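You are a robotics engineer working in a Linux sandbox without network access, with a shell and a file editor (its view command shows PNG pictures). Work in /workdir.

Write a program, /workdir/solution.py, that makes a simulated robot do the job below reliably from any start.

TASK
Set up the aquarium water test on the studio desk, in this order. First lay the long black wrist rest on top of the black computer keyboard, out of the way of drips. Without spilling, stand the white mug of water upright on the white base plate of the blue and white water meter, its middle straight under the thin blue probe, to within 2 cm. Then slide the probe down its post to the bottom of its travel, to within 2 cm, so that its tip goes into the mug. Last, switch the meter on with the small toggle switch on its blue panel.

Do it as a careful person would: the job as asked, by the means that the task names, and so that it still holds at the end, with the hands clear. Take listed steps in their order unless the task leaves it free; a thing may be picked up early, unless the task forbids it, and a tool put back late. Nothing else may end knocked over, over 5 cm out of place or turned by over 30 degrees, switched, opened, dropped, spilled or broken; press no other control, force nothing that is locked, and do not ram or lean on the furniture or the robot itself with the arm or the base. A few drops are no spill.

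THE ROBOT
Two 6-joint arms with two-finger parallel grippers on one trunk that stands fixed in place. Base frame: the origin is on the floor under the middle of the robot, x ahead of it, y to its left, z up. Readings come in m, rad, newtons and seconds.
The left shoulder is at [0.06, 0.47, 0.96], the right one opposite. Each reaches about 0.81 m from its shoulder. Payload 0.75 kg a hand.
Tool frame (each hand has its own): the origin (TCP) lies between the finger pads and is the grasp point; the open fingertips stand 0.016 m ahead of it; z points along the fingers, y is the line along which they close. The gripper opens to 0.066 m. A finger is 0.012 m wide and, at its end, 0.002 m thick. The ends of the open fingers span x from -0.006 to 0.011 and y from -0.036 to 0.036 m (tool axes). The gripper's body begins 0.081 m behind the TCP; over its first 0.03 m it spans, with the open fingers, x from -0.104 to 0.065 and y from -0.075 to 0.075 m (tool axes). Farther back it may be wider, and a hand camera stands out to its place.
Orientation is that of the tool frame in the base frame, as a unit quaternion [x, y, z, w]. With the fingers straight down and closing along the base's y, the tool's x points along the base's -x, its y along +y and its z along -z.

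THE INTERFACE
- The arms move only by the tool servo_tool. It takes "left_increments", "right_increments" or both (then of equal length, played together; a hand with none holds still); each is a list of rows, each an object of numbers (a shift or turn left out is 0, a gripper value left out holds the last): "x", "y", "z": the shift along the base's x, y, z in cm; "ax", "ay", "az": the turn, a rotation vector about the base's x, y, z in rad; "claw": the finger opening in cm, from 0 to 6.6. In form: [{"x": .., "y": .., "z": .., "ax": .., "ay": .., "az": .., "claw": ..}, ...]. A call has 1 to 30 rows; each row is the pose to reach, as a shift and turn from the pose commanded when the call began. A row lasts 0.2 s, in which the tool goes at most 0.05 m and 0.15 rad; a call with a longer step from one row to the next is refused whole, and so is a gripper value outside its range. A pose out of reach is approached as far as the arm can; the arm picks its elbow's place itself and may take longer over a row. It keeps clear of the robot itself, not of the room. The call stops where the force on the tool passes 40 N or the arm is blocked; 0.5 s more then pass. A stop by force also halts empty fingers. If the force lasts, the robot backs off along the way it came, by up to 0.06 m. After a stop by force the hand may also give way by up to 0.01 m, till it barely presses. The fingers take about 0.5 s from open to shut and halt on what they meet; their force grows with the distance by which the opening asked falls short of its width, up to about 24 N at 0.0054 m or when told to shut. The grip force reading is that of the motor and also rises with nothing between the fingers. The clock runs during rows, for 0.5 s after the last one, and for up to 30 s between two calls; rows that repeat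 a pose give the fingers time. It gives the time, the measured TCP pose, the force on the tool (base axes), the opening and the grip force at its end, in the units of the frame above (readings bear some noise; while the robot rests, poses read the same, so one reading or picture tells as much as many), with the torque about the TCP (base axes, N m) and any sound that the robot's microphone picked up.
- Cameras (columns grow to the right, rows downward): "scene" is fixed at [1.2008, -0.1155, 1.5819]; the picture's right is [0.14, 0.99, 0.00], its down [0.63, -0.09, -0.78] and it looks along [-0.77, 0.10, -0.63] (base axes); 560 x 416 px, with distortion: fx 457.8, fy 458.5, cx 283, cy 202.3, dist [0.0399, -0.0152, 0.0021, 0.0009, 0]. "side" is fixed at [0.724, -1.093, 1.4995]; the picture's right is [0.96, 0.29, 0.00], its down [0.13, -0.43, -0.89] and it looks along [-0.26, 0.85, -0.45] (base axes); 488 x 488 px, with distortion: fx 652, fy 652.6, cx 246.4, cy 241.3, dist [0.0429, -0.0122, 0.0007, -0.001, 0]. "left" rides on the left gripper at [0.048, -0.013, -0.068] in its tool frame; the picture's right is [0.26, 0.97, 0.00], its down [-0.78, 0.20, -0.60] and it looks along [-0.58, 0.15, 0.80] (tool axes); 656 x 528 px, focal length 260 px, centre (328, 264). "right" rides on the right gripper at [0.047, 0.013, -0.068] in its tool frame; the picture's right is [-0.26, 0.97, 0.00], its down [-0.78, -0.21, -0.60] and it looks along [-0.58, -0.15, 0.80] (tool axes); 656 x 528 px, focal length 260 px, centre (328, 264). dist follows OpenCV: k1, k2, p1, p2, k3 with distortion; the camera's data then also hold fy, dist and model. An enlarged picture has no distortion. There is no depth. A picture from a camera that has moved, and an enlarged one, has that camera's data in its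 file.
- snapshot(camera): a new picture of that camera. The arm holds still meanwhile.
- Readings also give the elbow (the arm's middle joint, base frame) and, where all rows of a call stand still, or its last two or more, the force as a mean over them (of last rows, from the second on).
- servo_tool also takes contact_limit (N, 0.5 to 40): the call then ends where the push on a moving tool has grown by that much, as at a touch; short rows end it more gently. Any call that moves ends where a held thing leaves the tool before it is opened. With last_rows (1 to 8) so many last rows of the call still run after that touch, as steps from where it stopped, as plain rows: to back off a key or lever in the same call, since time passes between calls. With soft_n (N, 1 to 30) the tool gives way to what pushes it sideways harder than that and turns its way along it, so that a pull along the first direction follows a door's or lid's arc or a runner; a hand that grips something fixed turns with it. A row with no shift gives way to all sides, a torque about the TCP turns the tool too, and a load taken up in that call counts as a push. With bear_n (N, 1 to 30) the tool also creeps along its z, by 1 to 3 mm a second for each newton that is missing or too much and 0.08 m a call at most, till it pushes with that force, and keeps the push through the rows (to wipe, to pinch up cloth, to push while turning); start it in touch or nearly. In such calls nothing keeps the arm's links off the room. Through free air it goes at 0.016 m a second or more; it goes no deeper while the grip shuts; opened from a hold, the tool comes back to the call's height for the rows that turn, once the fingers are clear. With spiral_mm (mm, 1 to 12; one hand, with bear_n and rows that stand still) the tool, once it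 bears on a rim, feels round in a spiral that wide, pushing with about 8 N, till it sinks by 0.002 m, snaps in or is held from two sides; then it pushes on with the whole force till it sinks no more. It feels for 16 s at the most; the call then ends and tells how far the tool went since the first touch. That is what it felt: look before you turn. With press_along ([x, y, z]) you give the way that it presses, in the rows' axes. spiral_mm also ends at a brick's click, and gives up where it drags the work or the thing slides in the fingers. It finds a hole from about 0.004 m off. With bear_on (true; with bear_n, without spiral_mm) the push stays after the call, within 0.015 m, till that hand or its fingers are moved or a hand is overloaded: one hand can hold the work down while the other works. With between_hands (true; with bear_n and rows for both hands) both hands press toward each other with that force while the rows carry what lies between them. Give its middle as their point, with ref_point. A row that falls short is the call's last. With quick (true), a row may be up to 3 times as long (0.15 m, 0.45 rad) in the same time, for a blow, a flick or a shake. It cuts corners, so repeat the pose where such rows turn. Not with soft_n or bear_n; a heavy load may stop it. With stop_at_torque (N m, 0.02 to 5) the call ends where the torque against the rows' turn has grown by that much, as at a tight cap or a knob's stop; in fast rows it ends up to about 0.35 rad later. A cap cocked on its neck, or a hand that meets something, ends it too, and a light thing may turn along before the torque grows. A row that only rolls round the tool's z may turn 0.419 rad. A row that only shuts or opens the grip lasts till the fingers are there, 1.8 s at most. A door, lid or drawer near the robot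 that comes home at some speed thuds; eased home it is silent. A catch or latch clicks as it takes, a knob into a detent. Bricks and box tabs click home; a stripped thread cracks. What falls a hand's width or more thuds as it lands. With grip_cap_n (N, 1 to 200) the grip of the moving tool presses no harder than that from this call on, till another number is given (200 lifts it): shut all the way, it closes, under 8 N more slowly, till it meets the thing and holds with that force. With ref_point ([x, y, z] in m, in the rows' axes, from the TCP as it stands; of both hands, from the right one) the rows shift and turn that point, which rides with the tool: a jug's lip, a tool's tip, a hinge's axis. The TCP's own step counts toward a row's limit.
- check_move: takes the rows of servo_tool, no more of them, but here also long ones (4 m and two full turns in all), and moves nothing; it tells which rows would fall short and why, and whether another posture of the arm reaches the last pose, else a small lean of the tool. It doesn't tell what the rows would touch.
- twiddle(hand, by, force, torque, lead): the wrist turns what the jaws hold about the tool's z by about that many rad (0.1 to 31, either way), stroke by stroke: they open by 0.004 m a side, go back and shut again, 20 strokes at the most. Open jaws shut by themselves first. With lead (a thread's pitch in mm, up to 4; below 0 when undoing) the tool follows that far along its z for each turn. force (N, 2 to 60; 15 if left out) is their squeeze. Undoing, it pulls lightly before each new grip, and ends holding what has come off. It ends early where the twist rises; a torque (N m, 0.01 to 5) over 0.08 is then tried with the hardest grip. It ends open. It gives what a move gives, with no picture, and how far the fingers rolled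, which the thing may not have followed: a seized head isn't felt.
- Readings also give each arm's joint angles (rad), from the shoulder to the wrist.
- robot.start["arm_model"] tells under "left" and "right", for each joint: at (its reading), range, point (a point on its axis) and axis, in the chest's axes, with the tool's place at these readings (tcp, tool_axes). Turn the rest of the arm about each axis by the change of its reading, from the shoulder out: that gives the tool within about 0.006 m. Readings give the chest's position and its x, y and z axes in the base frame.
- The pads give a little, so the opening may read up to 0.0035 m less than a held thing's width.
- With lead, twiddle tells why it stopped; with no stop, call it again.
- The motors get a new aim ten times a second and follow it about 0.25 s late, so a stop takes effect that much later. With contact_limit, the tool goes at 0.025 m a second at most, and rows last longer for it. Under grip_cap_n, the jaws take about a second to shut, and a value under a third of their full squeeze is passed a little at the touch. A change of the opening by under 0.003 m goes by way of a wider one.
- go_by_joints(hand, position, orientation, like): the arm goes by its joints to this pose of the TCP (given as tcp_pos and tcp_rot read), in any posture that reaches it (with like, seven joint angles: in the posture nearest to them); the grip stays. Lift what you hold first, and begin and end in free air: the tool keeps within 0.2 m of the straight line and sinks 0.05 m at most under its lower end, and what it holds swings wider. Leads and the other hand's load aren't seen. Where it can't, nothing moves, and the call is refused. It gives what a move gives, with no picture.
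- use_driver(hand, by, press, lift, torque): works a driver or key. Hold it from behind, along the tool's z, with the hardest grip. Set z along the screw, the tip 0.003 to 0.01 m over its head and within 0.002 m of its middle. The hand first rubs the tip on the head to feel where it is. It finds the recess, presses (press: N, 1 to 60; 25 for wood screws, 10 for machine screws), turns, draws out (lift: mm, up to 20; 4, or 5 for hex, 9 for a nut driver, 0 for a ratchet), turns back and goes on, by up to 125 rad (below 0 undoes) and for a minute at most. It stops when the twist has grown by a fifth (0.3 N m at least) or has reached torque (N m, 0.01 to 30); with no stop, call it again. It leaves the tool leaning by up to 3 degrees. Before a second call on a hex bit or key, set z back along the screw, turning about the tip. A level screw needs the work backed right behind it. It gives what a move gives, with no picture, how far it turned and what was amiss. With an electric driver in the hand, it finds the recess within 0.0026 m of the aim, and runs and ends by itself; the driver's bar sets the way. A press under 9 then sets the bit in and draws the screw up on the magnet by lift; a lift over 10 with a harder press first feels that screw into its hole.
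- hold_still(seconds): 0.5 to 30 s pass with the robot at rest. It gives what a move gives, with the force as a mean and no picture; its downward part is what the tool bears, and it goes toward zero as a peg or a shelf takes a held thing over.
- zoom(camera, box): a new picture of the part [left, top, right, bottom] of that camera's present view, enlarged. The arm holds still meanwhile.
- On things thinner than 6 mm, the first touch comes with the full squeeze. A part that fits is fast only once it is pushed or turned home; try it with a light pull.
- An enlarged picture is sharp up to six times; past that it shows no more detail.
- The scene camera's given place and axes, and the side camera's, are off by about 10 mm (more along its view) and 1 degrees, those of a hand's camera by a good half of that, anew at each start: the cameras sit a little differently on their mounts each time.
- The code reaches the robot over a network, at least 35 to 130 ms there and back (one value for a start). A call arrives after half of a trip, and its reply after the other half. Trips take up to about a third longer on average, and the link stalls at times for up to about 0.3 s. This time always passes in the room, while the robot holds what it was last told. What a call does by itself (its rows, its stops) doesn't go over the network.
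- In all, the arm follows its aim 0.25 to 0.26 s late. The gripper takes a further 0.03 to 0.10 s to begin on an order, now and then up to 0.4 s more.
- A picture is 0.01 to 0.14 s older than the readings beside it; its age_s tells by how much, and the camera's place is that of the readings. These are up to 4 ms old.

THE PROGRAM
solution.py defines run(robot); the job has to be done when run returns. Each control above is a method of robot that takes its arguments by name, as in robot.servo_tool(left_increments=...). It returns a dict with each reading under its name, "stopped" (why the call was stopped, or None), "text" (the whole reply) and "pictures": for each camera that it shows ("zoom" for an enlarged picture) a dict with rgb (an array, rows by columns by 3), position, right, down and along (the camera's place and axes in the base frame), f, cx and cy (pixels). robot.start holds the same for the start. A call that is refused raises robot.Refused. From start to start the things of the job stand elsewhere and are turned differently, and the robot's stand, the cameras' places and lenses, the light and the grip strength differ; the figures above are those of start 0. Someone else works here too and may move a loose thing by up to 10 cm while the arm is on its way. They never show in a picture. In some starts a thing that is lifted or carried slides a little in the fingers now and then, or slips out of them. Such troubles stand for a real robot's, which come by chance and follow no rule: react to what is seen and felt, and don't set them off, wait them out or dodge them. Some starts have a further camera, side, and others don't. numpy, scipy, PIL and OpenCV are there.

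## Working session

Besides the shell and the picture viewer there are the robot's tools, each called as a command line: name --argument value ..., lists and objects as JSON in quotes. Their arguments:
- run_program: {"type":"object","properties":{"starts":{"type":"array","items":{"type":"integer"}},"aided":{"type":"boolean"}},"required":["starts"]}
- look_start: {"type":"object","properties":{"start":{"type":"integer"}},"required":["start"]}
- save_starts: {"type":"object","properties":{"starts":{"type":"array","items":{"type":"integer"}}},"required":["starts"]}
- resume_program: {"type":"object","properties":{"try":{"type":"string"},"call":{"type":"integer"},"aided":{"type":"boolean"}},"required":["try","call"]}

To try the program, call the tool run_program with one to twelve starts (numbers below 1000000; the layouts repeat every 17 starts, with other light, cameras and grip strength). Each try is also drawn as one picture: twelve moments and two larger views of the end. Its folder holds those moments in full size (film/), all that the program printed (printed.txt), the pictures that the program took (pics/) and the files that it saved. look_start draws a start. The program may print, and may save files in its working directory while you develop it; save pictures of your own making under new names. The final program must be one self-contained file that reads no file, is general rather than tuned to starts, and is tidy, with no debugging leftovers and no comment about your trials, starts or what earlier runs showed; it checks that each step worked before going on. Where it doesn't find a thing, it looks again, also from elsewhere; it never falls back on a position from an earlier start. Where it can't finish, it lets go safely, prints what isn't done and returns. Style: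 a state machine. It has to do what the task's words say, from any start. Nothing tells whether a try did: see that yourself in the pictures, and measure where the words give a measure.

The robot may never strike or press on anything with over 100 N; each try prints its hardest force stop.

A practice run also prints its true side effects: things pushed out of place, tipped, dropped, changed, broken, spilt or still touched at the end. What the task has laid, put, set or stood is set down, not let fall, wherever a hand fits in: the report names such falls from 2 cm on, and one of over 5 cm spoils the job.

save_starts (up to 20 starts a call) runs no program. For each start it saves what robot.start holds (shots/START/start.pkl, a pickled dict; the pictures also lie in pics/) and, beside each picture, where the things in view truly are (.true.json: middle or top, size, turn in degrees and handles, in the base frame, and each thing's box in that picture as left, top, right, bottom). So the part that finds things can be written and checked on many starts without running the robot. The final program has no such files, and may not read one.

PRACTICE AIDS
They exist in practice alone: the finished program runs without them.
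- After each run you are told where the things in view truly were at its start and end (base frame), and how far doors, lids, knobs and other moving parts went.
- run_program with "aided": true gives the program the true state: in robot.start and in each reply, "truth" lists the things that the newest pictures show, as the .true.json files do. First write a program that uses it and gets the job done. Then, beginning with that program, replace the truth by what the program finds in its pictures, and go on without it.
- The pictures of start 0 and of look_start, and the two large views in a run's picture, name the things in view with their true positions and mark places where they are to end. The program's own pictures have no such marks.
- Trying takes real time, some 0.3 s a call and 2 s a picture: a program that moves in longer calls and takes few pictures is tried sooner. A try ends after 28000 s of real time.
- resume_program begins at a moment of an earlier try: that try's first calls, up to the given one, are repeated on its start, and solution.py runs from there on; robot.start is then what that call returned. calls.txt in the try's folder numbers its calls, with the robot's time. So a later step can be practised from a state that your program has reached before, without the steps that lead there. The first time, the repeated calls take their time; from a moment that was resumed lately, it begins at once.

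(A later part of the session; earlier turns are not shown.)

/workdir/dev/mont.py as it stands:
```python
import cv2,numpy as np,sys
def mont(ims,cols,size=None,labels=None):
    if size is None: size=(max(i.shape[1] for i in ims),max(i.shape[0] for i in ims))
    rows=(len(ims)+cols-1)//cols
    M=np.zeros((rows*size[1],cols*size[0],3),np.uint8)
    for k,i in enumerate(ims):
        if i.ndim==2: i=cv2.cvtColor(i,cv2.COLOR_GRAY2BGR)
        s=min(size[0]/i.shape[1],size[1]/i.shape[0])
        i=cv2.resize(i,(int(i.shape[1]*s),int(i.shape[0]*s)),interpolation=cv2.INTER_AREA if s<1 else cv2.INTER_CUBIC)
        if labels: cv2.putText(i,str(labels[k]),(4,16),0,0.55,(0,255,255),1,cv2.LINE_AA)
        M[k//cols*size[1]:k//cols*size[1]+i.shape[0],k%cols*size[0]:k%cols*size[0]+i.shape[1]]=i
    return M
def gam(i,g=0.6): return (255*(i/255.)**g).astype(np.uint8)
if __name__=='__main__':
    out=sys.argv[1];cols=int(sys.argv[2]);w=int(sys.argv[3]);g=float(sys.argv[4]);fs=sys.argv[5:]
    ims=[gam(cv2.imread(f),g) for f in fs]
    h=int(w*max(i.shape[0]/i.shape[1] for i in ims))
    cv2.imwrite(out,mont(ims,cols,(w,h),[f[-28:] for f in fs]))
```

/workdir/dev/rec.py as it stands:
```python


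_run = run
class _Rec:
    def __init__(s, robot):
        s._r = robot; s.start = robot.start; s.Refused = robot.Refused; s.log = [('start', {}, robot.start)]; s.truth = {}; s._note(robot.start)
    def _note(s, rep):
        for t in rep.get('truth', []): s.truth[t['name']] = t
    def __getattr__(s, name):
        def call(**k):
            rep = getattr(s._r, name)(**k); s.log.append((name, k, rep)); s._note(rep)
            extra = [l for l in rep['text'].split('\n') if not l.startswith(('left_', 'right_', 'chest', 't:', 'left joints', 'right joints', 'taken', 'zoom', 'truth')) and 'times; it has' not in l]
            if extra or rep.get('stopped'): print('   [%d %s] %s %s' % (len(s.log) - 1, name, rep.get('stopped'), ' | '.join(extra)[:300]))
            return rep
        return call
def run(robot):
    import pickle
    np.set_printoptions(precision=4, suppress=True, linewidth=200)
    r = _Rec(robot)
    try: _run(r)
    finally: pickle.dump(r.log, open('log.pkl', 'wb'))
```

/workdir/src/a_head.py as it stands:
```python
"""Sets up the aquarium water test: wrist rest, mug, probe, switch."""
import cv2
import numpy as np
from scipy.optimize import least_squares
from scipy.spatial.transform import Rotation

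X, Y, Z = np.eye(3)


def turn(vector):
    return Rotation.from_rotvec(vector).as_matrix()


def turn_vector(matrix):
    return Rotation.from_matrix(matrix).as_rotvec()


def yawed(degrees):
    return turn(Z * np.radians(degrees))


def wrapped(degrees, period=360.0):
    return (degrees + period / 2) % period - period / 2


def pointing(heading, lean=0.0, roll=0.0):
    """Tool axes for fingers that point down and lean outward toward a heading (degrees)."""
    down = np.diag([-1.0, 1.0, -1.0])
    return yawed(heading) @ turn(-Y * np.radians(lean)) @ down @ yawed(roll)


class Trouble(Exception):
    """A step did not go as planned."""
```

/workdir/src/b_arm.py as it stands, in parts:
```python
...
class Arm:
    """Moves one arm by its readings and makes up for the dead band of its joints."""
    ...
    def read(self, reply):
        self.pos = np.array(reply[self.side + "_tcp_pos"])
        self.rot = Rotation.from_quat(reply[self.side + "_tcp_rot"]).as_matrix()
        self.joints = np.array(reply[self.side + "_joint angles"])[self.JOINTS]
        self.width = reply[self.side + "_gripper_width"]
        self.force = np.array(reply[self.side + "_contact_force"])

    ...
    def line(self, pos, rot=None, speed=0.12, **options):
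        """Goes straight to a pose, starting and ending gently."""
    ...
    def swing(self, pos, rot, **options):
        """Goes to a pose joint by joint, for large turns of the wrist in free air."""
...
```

View /workdir/dev/m1.png

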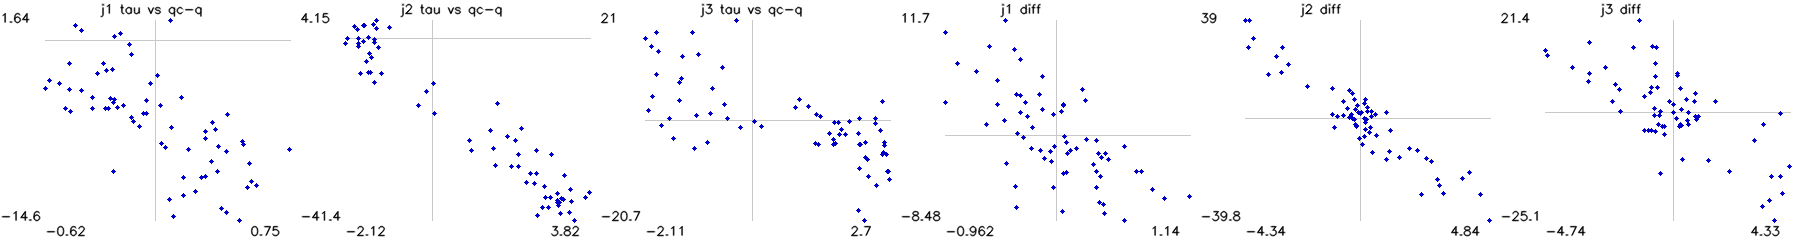

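```bash
cd /workdir; cat > dev/t2.py <<'E'
def run(robot):
    l=Arm(robot,'left');a=Arm(robot,'right');T=robot.truth
    def go(arm,p,R,how='swing',**k):
        p=np.array(p,float)
        try: getattr(arm,how)(p,R,**k)
        except Trouble as e: print(e); return
        print(arm.side,p,'err',((arm.pos-p)*1e3).round(1),np.degrees(turn_vector(arm.rot@R.T)).round(1),'q',arm.joints.round(2))
        robot.snapshot(camera=arm.side)
    W=np.array(T['wrist rest']['centre']);y=wrapped(T['wrist rest']['yaw']-90,180)
    go(l,[.40,.36,1.13],pointing(0))
    go(l,[.29,.36,1.15],pointing(15,30,180))
    go(l,[W[0]-.04,W[1],1.0],pointing(20,30,180))
    go(l,[W[0],W[1],.93],pointing(90+y,-10))
    go(l,[W[0],W[1],.87],pointing(90+y,-10),'line')
    go(l,[W[0],W[1],.84],pointing(90+y,-10),'line')
    go(l,[W[0],W[1],.93],pointing(90+y,-10),'line',claw=.03)
    go(l,[.35,.47,1.1],pointing(20),claw=.066)
    S=np.array(T['water meter sample stand']['top']);M=np.array(T['mug']['centre'])+[0,.019,0];M[2]=.885
    go(a,[.33,-.2,1.12],pointing(-10,35,180))
    R=pointing(15,35,180);G=M+.037*yawed(105)@X
    go(a,G+[-.02,0,.11],R);go(a,G+[0,0,.04],R,'line')
    go(a,G+[-.02,0,.11],R,'line',claw=.03)
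    go(a,S+[-.09,.07,.2],pointing(-35,35,180),'line',claw=.066)
    go(a,S+[-.09,0,.32],pointing(-5,35,180),'line')
    go(a,S+[-.02,0,.32],pointing(-5,35,180),'line',claw=.006)
    go(a,S+[-.09,-.1,.32],pointing(-5,35,180),'line')
    go(a,S+[-.06,-.1,.12],pointing(-5,35,180),'line')
E
cat src/a_head.py src/b_arm.py dev/t2.py dev/rec.py > solution.py
```

```text
(no output)
```

run_program --starts '[1]' --aided true

```text
start 1: the program ran to its end; ended at 61 s after 37 calls; force stops 0; side effects: none; picture: runs/005_start1/film.png
truly, at the start (base frame, m): wrist rest middle [0.43, 0.35, 0.798], turned -93.0 degrees; computer keyboard middle [0.575, 0.372, 0.801], turned -89.0 degrees; mug middle [0.376, -0.199, 0.837], turned -90.0 degrees; water meter sample stand top [0.52, -0.196, 0.802], turned -90.0 degrees; water meter probe middle [0.548, -0.196, 1.03], slid to 0.0011 (shut 0.0, open 0.103); water meter power switch middle [0.499, -0.286, 0.854], turned to -0.0 degrees (shut 0.0, open 50.0); computer keyboard space bar key middle [0.519, 0.446, 0.806], slid to -0.0 (shut 0.0, open 0.002); stage piano c sharp two key middle [0.327, 0.47, 0.736], turned to -0.0 degrees (shut 0.0, open 3.0); stage piano d sharp two key middle [0.327, 0.442, 0.736], turned to -0.0 degrees (shut 0.0, open 3.0); stage piano a sharp one key middle [0.327, 0.512, 0.736], turned to -0.0 degrees (shut 0.0, open 3.0); stage piano f sharp two key middle [0.327, 0.399, 0.736], turned to -0.0 degrees (shut 0.0, open 3.0); stage piano g sharp one key middle [0.327, 0.538, 0.736], turned to -0.0 degrees (shut 0.0, open 3.0); stage piano d two key middle [0.292, 0.456, 0.728], turned to -0.0 degrees (shut 0.0, open 3.0); stage piano c two key middle [0.291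, 0.481, 0.728], turned to -0.0 degrees (shut 0.0, open 3.0); stage piano b one key middle [0.29, 0.5, 0.728], turned to -0.0 degrees (shut 0.0, open 3.0); stage piano a sharp five key middle [0.327, -0.149, 0.736], turned to -0.0 degrees (shut 0.0, open 3.0)
truly, at the end (base frame, m): wrist rest middle [0.43, 0.35, 0.798], turned -93.0 degrees; computer keyboard middle [0.575, 0.372, 0.801], turned -89.0 degrees; mug middle [0.376, -0.199, 0.837], turned -90.0 degrees; water meter sample stand top [0.52, -0.196, 0.802], turned -90.0 degrees; water meter probe middle [0.548, -0.196, 1.03], slid to 0.0011 (shut 0.0, open 0.103); water meter power switch middle [0.499, -0.286, 0.854], turned to -0.0 degrees (shut 0.0, open 50.0); water meter read button middle [0.505, -0.333, 0.845], slid to -0.0 (shut 0.0, open 0.002); water meter middle [0.535, -0.251, 0.931], turned -90.0 degrees; stage piano a sharp six key middle [0.327, -0.314, 0.736], turned to -0.0 degrees (shut 0.0, open 3.0); stage piano g sharp six key middle [0.327, -0.288, 0.736], turned to -0.0 degrees (shut 0.0, open 3.0); stage piano f sharp six key middle [0.327, -0.261, 0.736], turned to -0.0 degrees (shut 0.0, open 3.0); stage piano c sharp seven key middle [0.327, -0.356, 0.736], turned to -0.0 degrees (shut 0.0, open 3.0); stage piano d sharp seven key middle [0.327, -0.384, 0.736], turned to -0.0 degrees (shut 0.0, open 3.0); stage piano d sharp six key middle [0.327, -0.219, 0.736], turned to -0.0 degrees (shut 0.0, open 3.0); stage piano c sharp six key middle [0.327, -0.191, 0.736], turned to -0.0 degrees (shut 0.0, open 3.0); stage piano a six key middle [0.289, -0.3, 0.728], turned to -0.0 degrees (shut 0.0, open 3.0)
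truly, parts that move: water meter probe slides from 0 (shut) to 103 (open) mm: 1.1 at the start, 1.1 to 1.1 on the way, 1.1 at the end; water meter power switch turns from 0 (shut) to 50 (open) degrees: -0 at the start, -0 to -0 on the way, -0 at the end; computer keyboard space bar key slides from 0 (shut) to 2 (open) mm: -0 at the start, -0 to -0 on the way, -0 at the end; stage piano c sharp two key turns from 0 (shut) to 3 (open) degrees: -0 at the start, -0 to -0 on the way, -0 at the end; stage piano d sharp two key turns from 0 (shut) to 3 (open) degrees: -0 at the start, -0 to -0 on the way, -0 at the end; stage piano a sharp one key turns from 0 (shut) to 3 (open) degrees: -0 at the start, -0 to -0 on the way, -0 at the end; stage piano f sharp two key turns from 0 (shut) to 3 (open) degrees: -0 at the start, -0 to -0 on the way, -0 at the end; stage piano g sharp one key turns from 0 (shut) to 3 (open) degrees: -0 at the start, -0 to -0 on the way, -0 at the end
left [0.4  0.36 1.13] err [ 1.8 -1.7 -6.3] [0.1 0.5 0. ] q [0.32 0.03 1.32 0.   1.8  0.32]
left [0.29 0.36 1.15] err [-2.9  1.8  7.7] [ 0.2  1.5 -0. ] q [ 0.78 -0.52  1.81 -0.43  1.59 -2.17]
left [0.39 0.35 1.  ] err [ 0.   0.2 -4.9] [0.2 0.8 0. ] q [ 0.58 -0.2   2.09 -0.5   0.98 -1.99]
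left [0.43 0.35 0.93] err [-2.9  1.8 -1.4] [-0.5  2.6  0.4] q [0.21 0.18 1.81 0.21 1.18 1.66]
left [0.43 0.35 0.87] err [-1.4 -0.4 -0.1] [ 0.  -0.2 -0.2] q [0.23 0.25 1.92 0.21 0.95 1.62]
left [0.43 0.35 0.84] err [ 0.8 -0.4  0.4] [ 0.2 -0.2  0.3] q [0.23 0.31 1.94 0.22 0.86 1.61]
left [0.43 0.35 0.93] err [ 2.1 -0.3 -0.2] [-0.1  0.3 -0.1] q [0.22 0.17 1.81 0.19 1.14 1.66]
left [0.35 0.47 1.1 ] err [ 2.9 -0.1  3.8] [-1.6  0.5 -0.2] q [-0.02 -0.2   1.65  0.03  1.71  0.33]
right [ 0.33 -0.2   1.12] err [-2.6 -0.4 -0.2] [-1.7  1.4 -0.7] q [ 1.08 -0.08  1.58 -0.57  1.49 -1.88]
right [ 0.3464 -0.1443  0.995 ] err [-1.9 -2.8 -3.8] [0.  0.7 0.3] q [ 1.03  0.    1.92 -0.55  0.84 -2.08]
right [ 0.3664 -0.1443  0.925 ] err [-1.4 -0.4  1.3] [-0.1  0.  -0.1] q [ 0.99  0.14  1.99 -0.69  0.65 -1.93]
right [ 0.3464 -0.1443  0.995 ] err [ 3.5 -0.1  0.2] [ 0.1 -0.2 -0.2] q [ 1.03  0.01  1.9  -0.57  0.84 -2.07]
right [ 0.43  -0.126  1.002] err [-0.3  0.7 -4.7] [-1.1 -0.1 -0. ] q [ 0.98  0.51  1.17 -0.62  1.5  -1.5 ]
right [ 0.43  -0.196  1.122] err [-0.1  3.4  1.2] [0.7 1.  0.3] q [ 0.83  0.09  1.36 -0.47  1.32 -2.19]
right [ 0.5   -0.196  1.122] err [ 1.8 -1.  -0.4] [ 0.4 -0.1  0.1] q [ 0.71  0.27  1.13 -0.44  1.31 -2.32]
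right [ 0.43  -0.296  1.122] err [1.  1.1 4.5] [ 0.4 -0.4 -0.3] q [ 0.62 -0.14  1.64 -0.42  1.18 -2.36]
right [ 0.46  -0.296  0.922] err [-3.9 -4.1 -0.5] [-0.4  0.3 -0.2] q [ 0.57  0.09  2.07 -0.69  0.59 -1.98]
```

```bash
cd /workdir; python3 dev/mont.py dev/m1.png 4 450 0.65 $(ls runs/005_start1/pics/*left.png | sed -n '2,7p') $(ls runs/005_start1/pics/*right.png | sed -n '2p;3p;4p;6p;7p;8p;10p')
```

```text
(no output)
```

View /workdir/dev/m1.png

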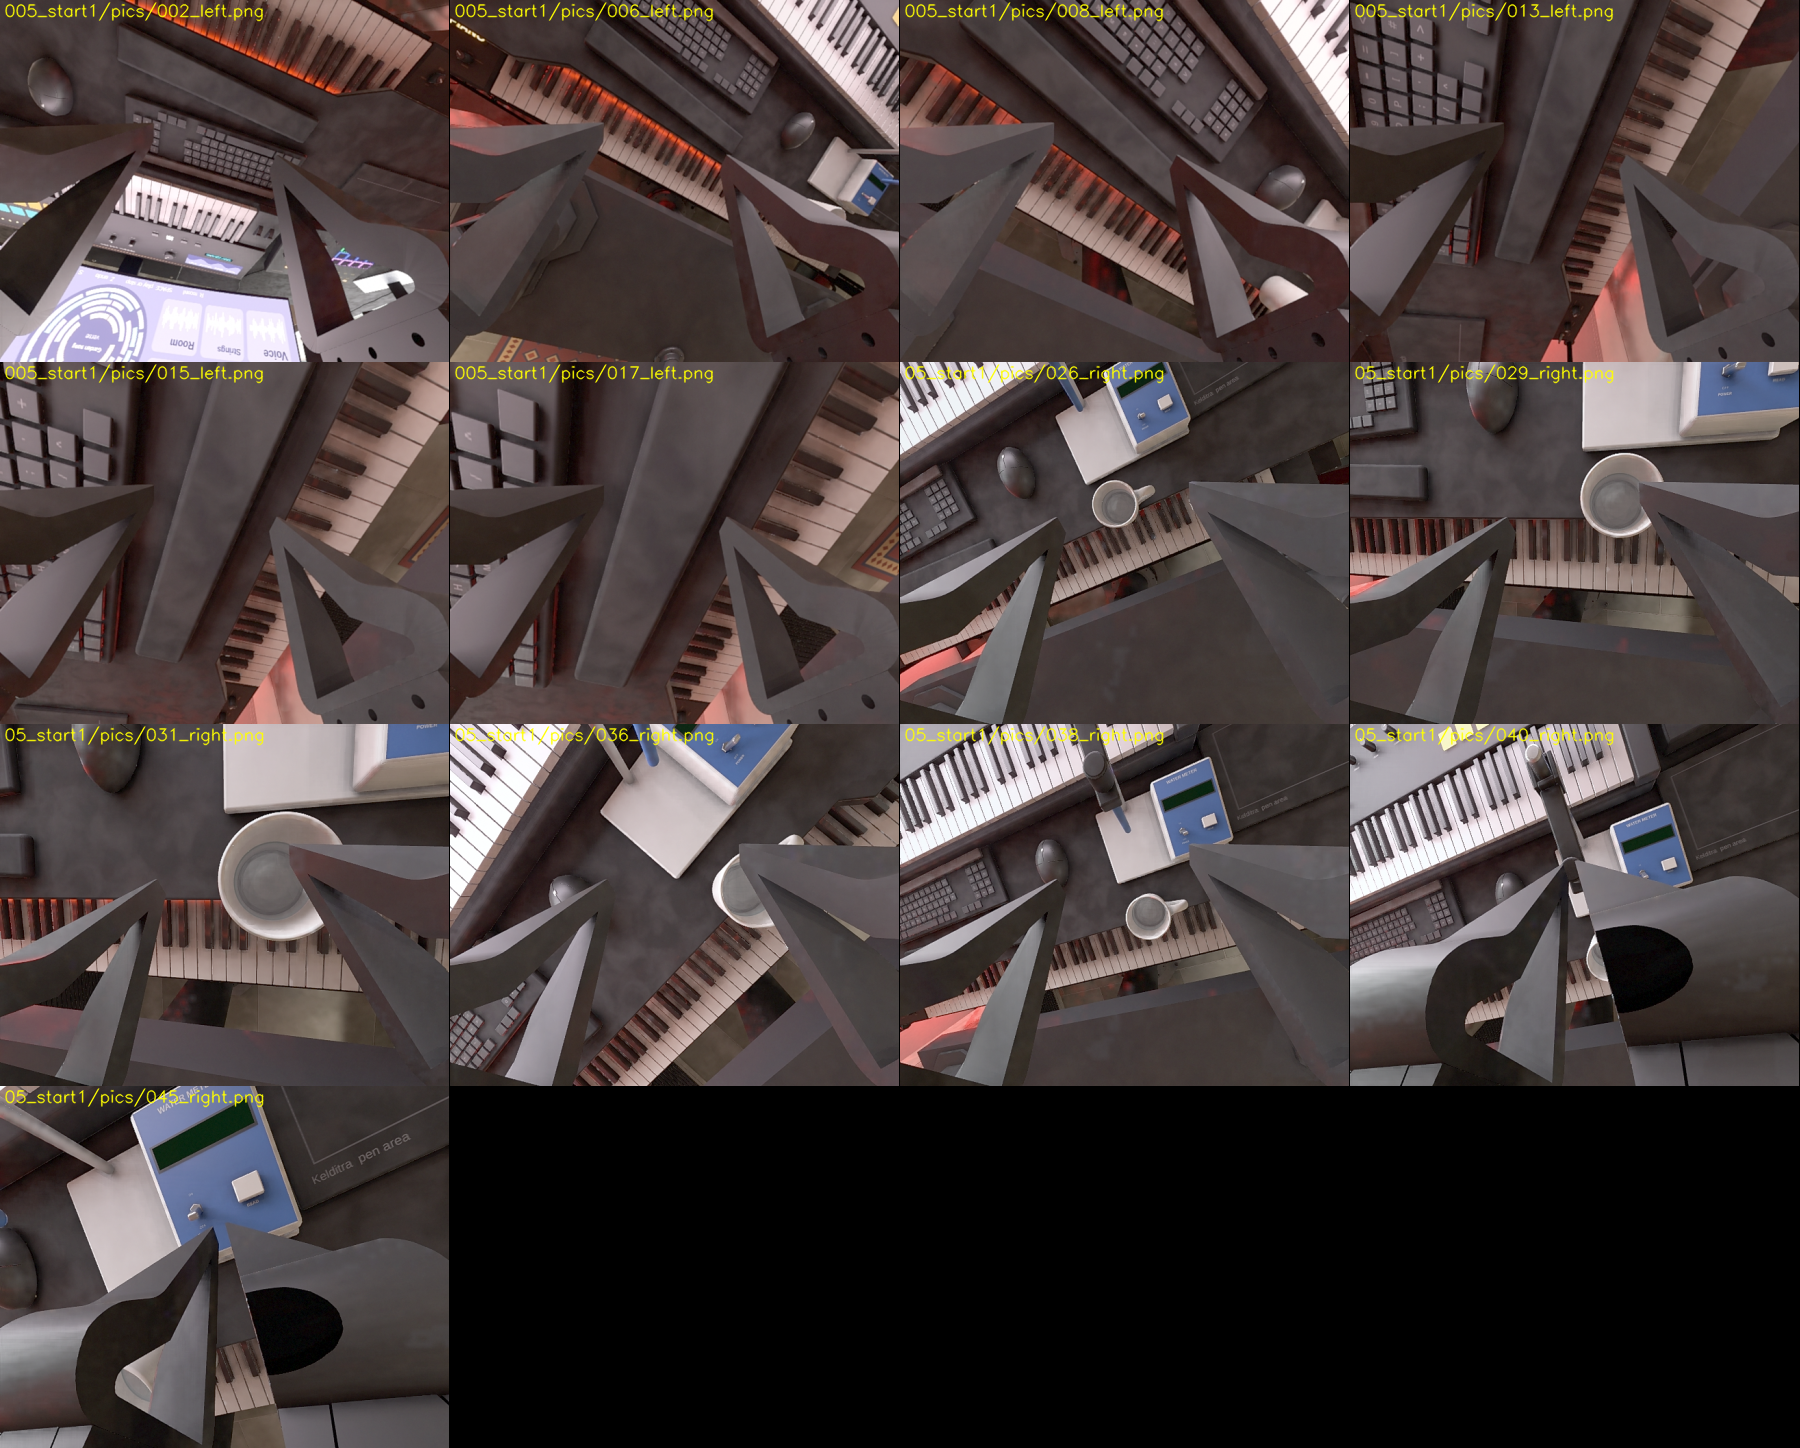

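```bash
cd /workdir; python3 - <<'E'
s=open('dev/t2.py').read()
s=s.replace("        print(arm.side,p,'err',((arm.pos-p)*1e3).round(1),np.degrees(turn_vector(arm.rot@R.T)).round(1),'q',arm.joints.round(2))\n","")
s=s.replace("go(l,[.29,.36,1.15],pointing(15,30,180))\n    go(l,[W[0]-.04,W[1],1.0],pointing(20,30,180))","go(l,[.48,.36,1.07],pointing(0))\n    go(l,[.38,.34,1.18],pointing(-10,40,180))\n    go(l,[.40,.36,1.1],pointing(20))")
s=s.replace("    go(l,[.35,.47,1.1],pointing(20),claw=.066)","    Kb=np.array(T['computer keyboard']['centre']);go(l,[Kb[0]-.03,Kb[1],.95],pointing(90,-15),'line',claw=.066)\n    l.swing(np.array([.35,.47,1.1]),pointing(20))")
s=s.replace("[.33,-.2,1.12],pointing(-10,35,180)","[.39,-.22,1.15],pointing(0,35,180)")
s=s.replace("    go(a,S+[-.09,-.1,.32],pointing(-5,35,180),'line')","    a.line(S+[-.09,-.1,.32],pointing(-5,35,180))")
open('dev/t2.py','w').write(s)
E
cat src/a_head.py src/b_arm.py dev/t2.py dev/rec.py > solution.py
```

```text
(no output)
```

run_program --starts '[0,2,3,5,6,7,8,9,12,13,14,16]' --aided true

```text
start 0: the program ran to its end; ended at 71 s after 39 calls; force stops 0; side effects: none; picture: runs/006_start0/film.png
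truly, at the start (base frame, m): wrist rest middle [0.469, 0.352, 0.798], turned -93.0 degrees; computer keyboard middle [0.625, 0.272, 0.801], turned -89.0 degrees; mug middle [0.469, -0.145, 0.837], turned -90.0 degrees; water meter sample stand top [0.57, -0.296, 0.802], turned -90.0 degrees; water meter probe middle [0.598, -0.296, 1.03], slid to 0.0011 (shut 0.0, open 0.103); water meter power switch middle [0.549, -0.386, 0.854], turned to -0.0 degrees (shut 0.0, open 50.0); stage piano f sharp one key middle [0.377, 0.465, 0.736], turned to -0.0 degrees (shut 0.0, open 3.0); stage piano g sharp one key middle [0.377, 0.438, 0.736], turned to -0.0 degrees (shut 0.0, open 3.0); stage piano d sharp one key middle [0.377, 0.507, 0.736], turned to -0.0 degrees (shut 0.0, open 3.0); stage piano f one key middle [0.34, 0.476, 0.728], turned to -0.0 degrees (shut 0.0, open 3.0); stage piano g one key middle [0.34, 0.451, 0.728], turned to -0.0 degrees (shut 0.0, open 3.0); stage piano e one key middle [0.341, 0.495, 0.728], turned to -0.0 degrees (shut 0.0, open 3.0); stage piano a sharp one key middle [0.377, 0.412, 0.736], turned to -0.0 degrees (shut 0.0, open 3.0); stage piano a one key middle [0.34, 0.426, 0.728], turned to -0.0 degrees (shut 0.0, open 3.0); stage piano c sharp one key middle [0.377, 0.535, 0.736], turned to -0.0 degrees (shut 0.0, open 3.0); stage piano d one key middle [0.342, 0.521, 0.728], turned to -0.0 degrees (shut 0.0, open 3.0)
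truly, at the end (base frame, m): wrist rest middle [0.469, 0.352, 0.798], turned -93.0 degrees; computer keyboard middle [0.625, 0.272, 0.801], turned -89.0 degrees; mug middle [0.469, -0.145, 0.837], turned -90.0 degrees; water meter sample stand top [0.57, -0.296, 0.802], turned -90.0 degrees; water meter probe middle [0.598, -0.296, 1.03], slid to 0.0011 (shut 0.0, open 0.103); water meter power switch middle [0.549, -0.386, 0.854], turned to -0.0 degrees (shut 0.0, open 50.0); water meter read button middle [0.555, -0.433, 0.845], slid to -0.0 (shut 0.0, open 0.002); water meter middle [0.585, -0.351, 0.931], turned -90.0 degrees; stage piano g sharp six key middle [0.377, -0.388, 0.736], turned to -0.0 degrees (shut 0.0, open 3.0); stage piano a sharp six key middle [0.377, -0.414, 0.736], turned to -0.0 degrees (shut 0.0, open 3.0); stage piano f sharp six key middle [0.377, -0.361, 0.736], turned to -0.0 degrees (shut 0.0, open 3.0); stage piano c sharp seven key middle [0.377, -0.456, 0.736], turned to -0.0 degrees (shut 0.0, open 3.0); stage piano d sharp six key middle [0.377, -0.319, 0.736], turned to -0.0 degrees (shut 0.0, open 3.0); stage piano d sharp seven key middle [0.377, -0.484, 0.736], turned to -0.0 degrees (shut 0.0, open 3.0); stage piano c sharp six key middle [0.377, -0.291, 0.736], turned to -0.0 degrees (shut 0.0, open 3.0); stage piano a six key middle [0.339, -0.4, 0.728], turned to -0.0 degrees (shut 0.0, open 3.0)
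truly, parts that move: water meter probe slides from 0 (shut) to 103 (open) mm: 1.1 at the start, 1.1 to 1.1 on the way, 1.1 at the end; water meter power switch turns from 0 (shut) to 50 (open) degrees: -0 at the start, -0 to -0 on the way, -0 at the end; stage piano f sharp one key turns from 0 (shut) to 3 (open) degrees: -0 at the start, -0 to -0 on the way, -0 at the end; stage piano g sharp one key turns from 0 (shut) to 3 (open) degrees: -0 at the start, -0 to -0 on the way, -0 at the end; stage piano d sharp one key turns from 0 (shut) to 3 (open) degrees: -0 at the start, -0 to -0 on the way, -0 at the end; stage piano f one key turns from 0 (shut) to 3 (open) degrees: -0 at the start, -0 to -0 on the way, -0 at the end; stage piano g one key turns from 0 (shut) to 3 (open) degrees: -0 at the start, -0 to -0 on the way, -0 at the end; stage piano e one key turns from 0 (shut) to 3 (open) degrees: -0 at the start, -0 to -0 on the way, -0 at the end

start 2: the program ran to its end; ended at 71 s after 39 calls; force stops 0; side effects: none; picture: runs/006_start2/film.png
truly, at the start (base frame, m): wrist rest middle [0.372, 0.239, 0.798], turned 94.0 degrees; computer keyboard middle [0.553, 0.251, 0.801], turned -85.0 degrees; mug middle [0.39, -0.195, 0.837], turned -90.0 degrees; water meter sample stand top [0.52, -0.296, 0.802], turned -90.0 degrees; water meter probe middle [0.548, -0.296, 1.03], slid to 0.0011 (shut 0.0, open 0.103); water meter power switch middle [0.499, -0.386, 0.854], turned to -0.0 degrees (shut 0.0, open 50.0); water meter read button middle [0.505, -0.433, 0.845], slid to -0.0 (shut 0.0, open 0.002); computer keyboard z key middle [0.506, 0.431, 0.806], slid to -0.0 (shut 0.0, open 0.002); computer keyboard s key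 middle [0.529, 0.415, 0.806], slid to -0.0 (shut 0.0, open 0.002); stage piano f sharp one key middle [0.327, 0.465, 0.736], turned to -0.0 degrees (shut 0.0, open 3.0); water meter middle [0.535, -0.351, 0.931], turned -90.0 degrees; stage piano g sharp one key middle [0.327, 0.438, 0.736], turned to -0.0 degrees (shut 0.0, open 3.0); stage piano d sharp one key middle [0.327, 0.507, 0.736], turned to -0.0 degrees (shut 0.0, open 3.0); stage piano c sharp six key middle [0.327, -0.291, 0.736], turned to -0.0 degrees (shut 0.0, open 3.0); stage piano a sharp five key middle [0.327, -0.249, 0.736], turned to -0.0 degrees (shut 0.0, open 3.0); computer keyboard space bar key middle [0.492, 0.321, 0.806], slid to -0.0 (shut 0.0, open 0.002)
truly, at the end (base frame, m): wrist rest middle [0.372, 0.239, 0.798], turned 94.0 degrees; computer keyboard middle [0.553, 0.251, 0.801], turned -85.0 degrees; mug middle [0.39, -0.195, 0.837], turned -90.0 degrees; water meter sample stand top [0.52, -0.296, 0.802], turned -90.0 degrees; water meter probe middle [0.548, -0.296, 1.03], slid to 0.0011 (shut 0.0, open 0.103); water meter power switch middle [0.499, -0.386, 0.854], turned to -0.0 degrees (shut 0.0, open 50.0); water meter read button middle [0.505, -0.433, 0.845], slid to -0.0 (shut 0.0, open 0.002); water meter middle [0.535, -0.351, 0.931], turned -90.0 degrees; stage piano g sharp six key middle [0.327, -0.388, 0.736], turned to -0.0 degrees (shut 0.0, open 3.0); stage piano a sharp six key middle [0.327, -0.414, 0.736], turned to -0.0 degrees (shut 0.0, open 3.0); stage piano f sharp six key middle [0.327, -0.361, 0.736], turned to -0.0 degrees (shut 0.0, open 3.0); stage piano c sharp seven key middle [0.327, -0.456, 0.736], turned to -0.0 degrees (shut 0.0, open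 3.0); stage piano d sharp six key middle [0.327, -0.319, 0.736], turned to -0.0 degrees (shut 0.0, open 3.0); stage piano d sharp seven key middle [0.327, -0.484, 0.736], turned to -0.0 degrees (shut 0.0, open 3.0); stage piano c sharp six key middle [0.327, -0.291, 0.736], turned to -0.0 degrees (shut 0.0, open 3.0); stage piano a six key middle [0.289, -0.4, 0.728], turned to -0.0 degrees (shut 0.0, open 3.0)
truly, parts that move: water meter probe slides from 0 (shut) to 103 (open) mm: 1.1 at the start, 1.1 to 1.1 on the way, 1.1 at the end; water meter power switch turns from 0 (shut) to 50 (open) degrees: -0 at the start, -0 to -0 on the way, -0 at the end; water meter read button slides from 0 (shut) to 2 (open) mm: -0 at the start, -0 to -0 on the way, -0 at the end; computer keyboard z key slides from 0 (shut) to 2 (open) mm: -0 at the start, -0 to -0 on the way, -0 at the end; computer keyboard s key slides from 0 (shut) to 2 (open) mm: -0 at the start, -0 to -0 on the way, -0 at the end; stage piano f sharp one key turns from 0 (shut) to 3 (open) degrees: -0 at the start, -0 to -0 on the way, -0 at the end; stage piano g sharp one key turns from 0 (shut) to 3 (open) degrees: -0 at the start, -0 to -0 on the way, -0 at the end; stage piano d sharp one key turns from 0 (shut) to 3 (open) degrees: -0 at the start, -0 to -0 on the way, -0 at the end

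start 3: the program ran to its end; ended at 70 s after 39 calls; force stops 0; side effects: none; picture: runs/006_start3/film.png
truly, at the start (base frame, m): wrist rest middle [0.427, 0.393, 0.798], turned 96.0 degrees; computer keyboard middle [0.575, 0.372, 0.801], turned -89.0 degrees; mug middle [0.381, -0.006, 0.837], turned -90.0 degrees; water meter sample stand top [0.52, -0.196, 0.802], turned -90.0 degrees; water meter probe middle [0.548, -0.196, 1.03], slid to 0.0011 (shut 0.0, open 0.103); water meter power switch middle [0.499, -0.286, 0.854], turned to -0.0 degrees (shut 0.0, open 50.0); computer keyboard space bar key middle [0.519, 0.446, 0.806], slid to -0.0 (shut 0.0, open 0.002); stage piano c sharp two key middle [0.327, 0.47, 0.736], turned to -0.0 degrees (shut 0.0, open 3.0); stage piano d sharp two key middle [0.327, 0.442, 0.736], turned to -0.0 degrees (shut 0.0, open 3.0); stage piano a sharp one key middle [0.327, 0.512, 0.736], turned to -0.0 degrees (shut 0.0, open 3.0); stage piano g sharp one key middle [0.327, 0.538, 0.736], turned to -0.0 degrees (shut 0.0, open 3.0); stage piano f sharp two key middle [0.327, 0.399, 0.736], turned to -0.0 degrees (shut 0.0, open 3.0); stage piano c two key middle [0.291, 0.481, 0.728], turned to -0.0 degrees (shut 0.0, open 3.0); stage piano d two key middle [0.292, 0.456, 0.728], turned to -0.0 degrees (shut 0.0, open 3.0); stage piano b one key middle [0.29, 0.5, 0.728], turned to -0.0 degrees (shut 0.0, open 3.0); stage piano g sharp five key middle [0.327, -0.123, 0.736], turned to -0.0 degrees (shut 0.0, open 3.0)
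truly, at the end (base frame, m): wrist rest middle [0.427, 0.393, 0.798], turned 96.0 degrees; computer keyboard middle [0.575, 0.372, 0.801], turned -89.0 degrees; mug middle [0.381, -0.006, 0.837], turned -90.0 degrees; water meter sample stand top [0.52, -0.196, 0.802], turned -90.0 degrees; water meter probe middle [0.548, -0.196, 1.03], slid to 0.0011 (shut 0.0, open 0.103); water meter power switch middle [0.499, -0.286, 0.854], turned to -0.0 degrees (shut 0.0, open 50.0); water meter read button middle [0.505, -0.333, 0.845], slid to -0.0 (shut 0.0, open 0.002); water meter middle [0.535, -0.251, 0.931], turned -90.0 degrees; stage piano g sharp six key middle [0.327, -0.288, 0.736], turned to -0.0 degrees (shut 0.0, open 3.0); stage piano a sharp six key middle [0.327, -0.314, 0.736], turned to -0.0 degrees (shut 0.0, open 3.0); stage piano f sharp six key middle [0.327, -0.261, 0.736], turned to -0.0 degrees (shut 0.0, open 3.0); stage piano c sharp seven key middle [0.327, -0.356, 0.736], turned to -0.0 degrees (shut 0.0, open 3.0); stage piano d sharp six key middle [0.327, -0.219, 0.736], turned to -0.0 degrees (shut 0.0, open 3.0); stage piano d sharp seven key middle [0.327, -0.384, 0.736], turned to -0.0 degrees (shut 0.0, open 3.0); stage piano c sharp six key middle [0.327, -0.191, 0.736], turned to -0.0 degrees (shut 0.0, open 3.0); stage piano a six key middle [0.289, -0.3, 0.728], turned to -0.0 degrees (shut 0.0, open 3.0)
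truly, parts that move: water meter probe slides from 0 (shut) to 103 (open) mm: 1.1 at the start, 1.1 to 1.1 on the way, 1.1 at the end; water meter power switch turns from 0 (shut) to 50 (open) degrees: -0 at the start, -0 to -0 on the way, -0 at the end; computer keyboard space bar key slides from 0 (shut) to 2 (open) mm: -0 at the start, -0 to -0 on the way, -0 at the end; stage piano c sharp two key turns from 0 (shut) to 3 (open) degrees: -0 at the start, -0 to -0 on the way, -0 at the end; stage piano d sharp two key turns from 0 (shut) to 3 (open) degrees: -0 at the start, -0 to -0 on the way, -0 at the end; stage piano a sharp one key turns from 0 (shut) to 3 (open) degrees: -0 at the start, -0 to -0 on the way, -0 at the end; stage piano g sharp one key turns from 0 (shut) to 3 (open) degrees: -0 at the start, -0 to -0 on the way, -0 at the end; stage piano f sharp two key turns from 0 (shut) to 3 (open) degrees: -0 at the start, -0 to -0 on the way, -0 at the end

start 5: the program ran to its end; ended at 69 s after 39 calls; force stops 0; side effects: none; picture: runs/006_start5/film.png
truly, at the start (base frame, m): wrist rest middle [0.388, 0.35, 0.798], turned 103.0 degrees; computer keyboard middle [0.575, 0.322, 0.801], turned -89.0 degrees; mug middle [0.376, -0.142, 0.837], turned -90.0 degrees; water meter sample stand top [0.52, -0.246, 0.802], turned -90.0 degrees; water meter probe middle [0.548, -0.246, 1.03], slid to 0.0011 (shut 0.0, open 0.103); water meter power switch middle [0.499, -0.336, 0.854], turned to -0.0 degrees (shut 0.0, open 50.0); computer keyboard space bar key middle [0.519, 0.396, 0.806], slid to -0.0 (shut 0.0, open 0.002); water meter read button middle [0.505, -0.383, 0.845], slid to -0.0 (shut 0.0, open 0.002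); stage piano a sharp one key middle [0.327, 0.462, 0.736], turned to -0.0 degrees (shut 0.0, open 3.0); stage piano g sharp one key middle [0.327, 0.488, 0.736], turned to -0.0 degrees (shut 0.0, open 3.0); stage piano f sharp one key middle [0.327, 0.515, 0.736], turned to -0.0 degrees (shut 0.0, open 3.0); computer keyboard z key middle [0.539, 0.504, 0.806], slid to -0.0 (shut 0.0, open 0.002); stage piano c sharp two key middle [0.327, 0.42, 0.736], turned to -0.0 degrees (shut 0.0, open 3.0); stage piano c sharp six key middle [0.327, -0.241, 0.736], turned to -0.0 degrees (shut 0.0, open 3.0); stage piano a one key middle [0.29, 0.476, 0.728], turned to -0.0 degrees (shut 0.0, open 3.0); stage piano b one key middle [0.29, 0.45, 0.728], turned to -0.0 degrees (shut 0.0, open 3.0)
truly, at the end (base frame, m): wrist rest middle [0.388, 0.35, 0.798], turned 103.0 degrees; computer keyboard middle [0.575, 0.322, 0.801], turned -89.0 degrees; mug middle [0.376, -0.142, 0.837], turned -90.0 degrees; water meter sample stand top [0.52, -0.246, 0.802], turned -90.0 degrees; water meter probe middle [0.548, -0.246, 1.03], slid to 0.0011 (shut 0.0, open 0.103); water meter power switch middle [0.499, -0.336, 0.854], turned to -0.0 degrees (shut 0.0, open 50.0); water meter read button middle [0.505, -0.383, 0.845], slid to -0.0 (shut 0.0, open 0.002); water meter middle [0.535, -0.301, 0.931], turned -90.0 degrees; stage piano g sharp six key middle [0.327, -0.338, 0.736], turned to -0.0 degrees (shut 0.0, open 3.0); stage piano a sharp six key middle [0.327, -0.364, 0.736], turned to -0.0 degrees (shut 0.0, open 3.0); stage piano f sharp six key middle [0.327, -0.311, 0.736], turned to -0.0 degrees (shut 0.0, open 3.0); stage piano c sharp seven key middle [0.327, -0.406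, 0.736], turned to -0.0 degrees (shut 0.0, open 3.0); stage piano d sharp six key middle [0.327, -0.269, 0.736], turned to -0.0 degrees (shut 0.0, open 3.0); stage piano c sharp six key middle [0.327, -0.241, 0.736], turned to -0.0 degrees (shut 0.0, open 3.0); stage piano a six key middle [0.289, -0.35, 0.728], turned to -0.0 degrees (shut 0.0, open 3.0); stage piano g six key middle [0.289, -0.325, 0.728], turned to -0.0 degrees (shut 0.0, open 3.0)
truly, parts that move: water meter probe slides from 0 (shut) to 103 (open) mm: 1.1 at the start, 1.1 to 1.1 on the way, 1.1 at the end; water meter power switch turns from 0 (shut) to 50 (open) degrees: -0 at the start, -0 to -0 on the way, -0 at the end; computer keyboard space bar key slides from 0 (shut) to 2 (open) mm: -0 at the start, -0 to -0 on the way, -0 at the end; water meter read button slides from 0 (shut) to 2 (open) mm: -0 at the start, -0 to -0 on the way, -0 at the end; stage piano a sharp one key turns from 0 (shut) to 3 (open) degrees: -0 at the start, -0 to -0 on the way, -0 at the end; stage piano g sharp one key turns from 0 (shut) to 3 (open) degrees: -0 at the start, -0 to -0 on the way, -0 at the end; stage piano f sharp one key turns from 0 (shut) to 3 (open) degrees: -0 at the start, -0 to -0 on the way, -0 at the end; computer keyboard z key slides from 0 (shut) to 2 (open) mm: -0 at the start, -0 to -0 on the way, -0 at the end

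start 6: the program ran to its end; ended at 70 s after 39 calls; force stops 0; side effects: none; picture: runs/006_start6/film.png
truly, at the start (base frame, m): wrist rest middle [0.356, 0.399, 0.798], turned 95.0 degrees; computer keyboard middle [0.536, 0.406, 0.801], turned 87.0 degrees; mug middle [0.395, -0.159, 0.837], turned -90.0 degrees; water meter sample stand top [0.52, -0.246, 0.802], turned -90.0 degrees; water meter probe middle [0.548, -0.246, 1.03], slid to 0.0011 (shut 0.0, open 0.103); water meter power switch middle [0.499, -0.336, 0.854], turned to -0.0 degrees (shut 0.0, open 50.0); water meter read button middle [0.505, -0.383, 0.845], slid to -0.0 (shut 0.0, open 0.002); stage piano a sharp one key middle [0.327, 0.462, 0.736], turned to -0.0 degrees (shut 0.0, open 3.0); stage piano g sharp one key middle [0.327, 0.488, 0.736], turned to -0.0 degrees (shut 0.0, open 3.0); stage piano f sharp one key middle [0.327, 0.515, 0.736], turned to -0.0 degrees (shut 0.0, open 3.0); stage piano c sharp two key middle [0.327, 0.42, 0.736], turned to -0.0 degrees (shut 0.0, open 3.0); stage piano a sharp five key middle [0.327, -0.199, 0.736], turned to -0.0 degrees (shut 0.0, open 3.0); stage piano g sharp five key middle [0.327, -0.173, 0.736], turned to -0.0 degrees (shut 0.0, open 3.0); stage piano c sharp six key middle [0.327, -0.241, 0.736], turned to -0.0 degrees (shut 0.0, open 3.0); stage piano a one key middle [0.29, 0.476, 0.728], turned to -0.0 degrees (shut 0.0, open 3.0); stage piano d sharp two key middle [0.327, 0.392, 0.736], turned to -0.0 degrees (shut 0.0, open 3.0)
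truly, at the end (base frame, m): wrist rest middle [0.356, 0.399, 0.798], turned 95.0 degrees; computer keyboard middle [0.536, 0.406, 0.801], turned 87.0 degrees; mug middle [0.395, -0.159, 0.837], turned -90.0 degrees; water meter sample stand top [0.52, -0.246, 0.802], turned -90.0 degrees; water meter probe middle [0.548, -0.246, 1.03], slid to 0.0011 (shut 0.0, open 0.103); water meter power switch middle [0.499, -0.336, 0.854], turned to -0.0 degrees (shut 0.0, open 50.0); water meter read button middle [0.505, -0.383, 0.845], slid to -0.0 (shut 0.0, open 0.002); water meter middle [0.535, -0.301, 0.931], turned -90.0 degrees; stage piano g sharp six key middle [0.327, -0.338, 0.736], turned to -0.0 degrees (shut 0.0, open 3.0); stage piano a sharp six key middle [0.327, -0.364, 0.736], turned to -0.0 degrees (shut 0.0, open 3.0); stage piano f sharp six key middle [0.327, -0.311, 0.736], turned to -0.0 degrees (shut 0.0, open 3.0); stage piano d sharp six key middle [0.327, -0.269, 0.736], turned to -0.0 degrees (shut 0.0, open 3.0); stage piano c sharp six key middle [0.327, -0.241, 0.736], turned to -0.0 degrees (shut 0.0, open 3.0); stage piano a six key middle [0.289, -0.35, 0.728], turned to -0.0 degrees (shut 0.0, open 3.0); stage piano g six key middle [0.289, -0.325, 0.728], turned to -0.0 degrees (shut 0.0, open 3.0); stage piano b six key middle [0.29, -0.376, 0.728], turned to -0.0 degrees (shut 0.0, open 3.0)
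truly, parts that move: water meter probe slides from 0 (shut) to 103 (open) mm: 1.1 at the start, 1.1 to 1.1 on the way, 1.1 at the end; water meter power switch turns from 0 (shut) to 50 (open) degrees: -0 at the start, -0 to -0 on the way, -0 at the end; water meter read button slides from 0 (shut) to 2 (open) mm: -0 at the start, -0 to -0 on the way, -0 at the end; stage piano a sharp one key turns from 0 (shut) to 3 (open) degrees: -0 at the start, -0 to -0 on the way, -0 at the end; stage piano g sharp one key turns from 0 (shut) to 3 (open) degrees: -0 at the start, -0 to -0 on the way, -0 at the end; stage piano f sharp one key turns from 0 (shut) to 3 (open) degrees: -0 at the start, -0 to -0 on the way, -0 at the end; stage piano c sharp two key turns from 0 (shut) to 3 (open) degrees: -0 at the start, -0 to -0 on the way, -0 at the end; stage piano a sharp five key turns from 0 (shut) to 3 (open) degrees: -0 at the start, -0 to -0 on the way, -0 at the end

start 7: the program ran to its end; ended at 69 s after 39 calls; force stops 0; side effects: none; picture: runs/006_start7/film.png
truly, at the start (base frame, m): wrist rest middle [0.451, 0.251, 0.798], turned -81.0 degrees; computer keyboard middle [0.625, 0.272, 0.801], turned -89.0 degrees; mug middle [0.423, -0.211, 0.837], turned -90.0 degrees; water meter sample stand top [0.57, -0.296, 0.802], turned -90.0 degrees; water meter probe middle [0.598, -0.296, 1.03], slid to 0.0011 (shut 0.0, open 0.103); water meter power switch middle [0.549, -0.386, 0.854], turned to -0.0 degrees (shut 0.0, open 50.0); stage piano f sharp one key middle [0.377, 0.465, 0.736], turned to -0.0 degrees (shut 0.0, open 3.0); stage piano g sharp one key middle [0.377, 0.438, 0.736], turned to -0.0 degrees (shut 0.0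, open 3.0); stage piano d sharp one key middle [0.377, 0.507, 0.736], turned to -0.0 degrees (shut 0.0, open 3.0); stage piano f one key middle [0.34, 0.476, 0.728], turned to -0.0 degrees (shut 0.0, open 3.0); stage piano g one key middle [0.34, 0.451, 0.728], turned to -0.0 degrees (shut 0.0, open 3.0); stage piano e one key middle [0.341, 0.495, 0.728], turned to -0.0 degrees (shut 0.0, open 3.0); stage piano a sharp one key middle [0.377, 0.412, 0.736], turned to -0.0 degrees (shut 0.0, open 3.0); stage piano a one key middle [0.34, 0.426, 0.728], turned to -0.0 degrees (shut 0.0, open 3.0); stage piano c sharp one key middle [0.377, 0.535, 0.736], turned to -0.0 degrees (shut 0.0, open 3.0); stage piano d one key middle [0.342, 0.521, 0.728], turned to -0.0 degrees (shut 0.0, open 3.0)
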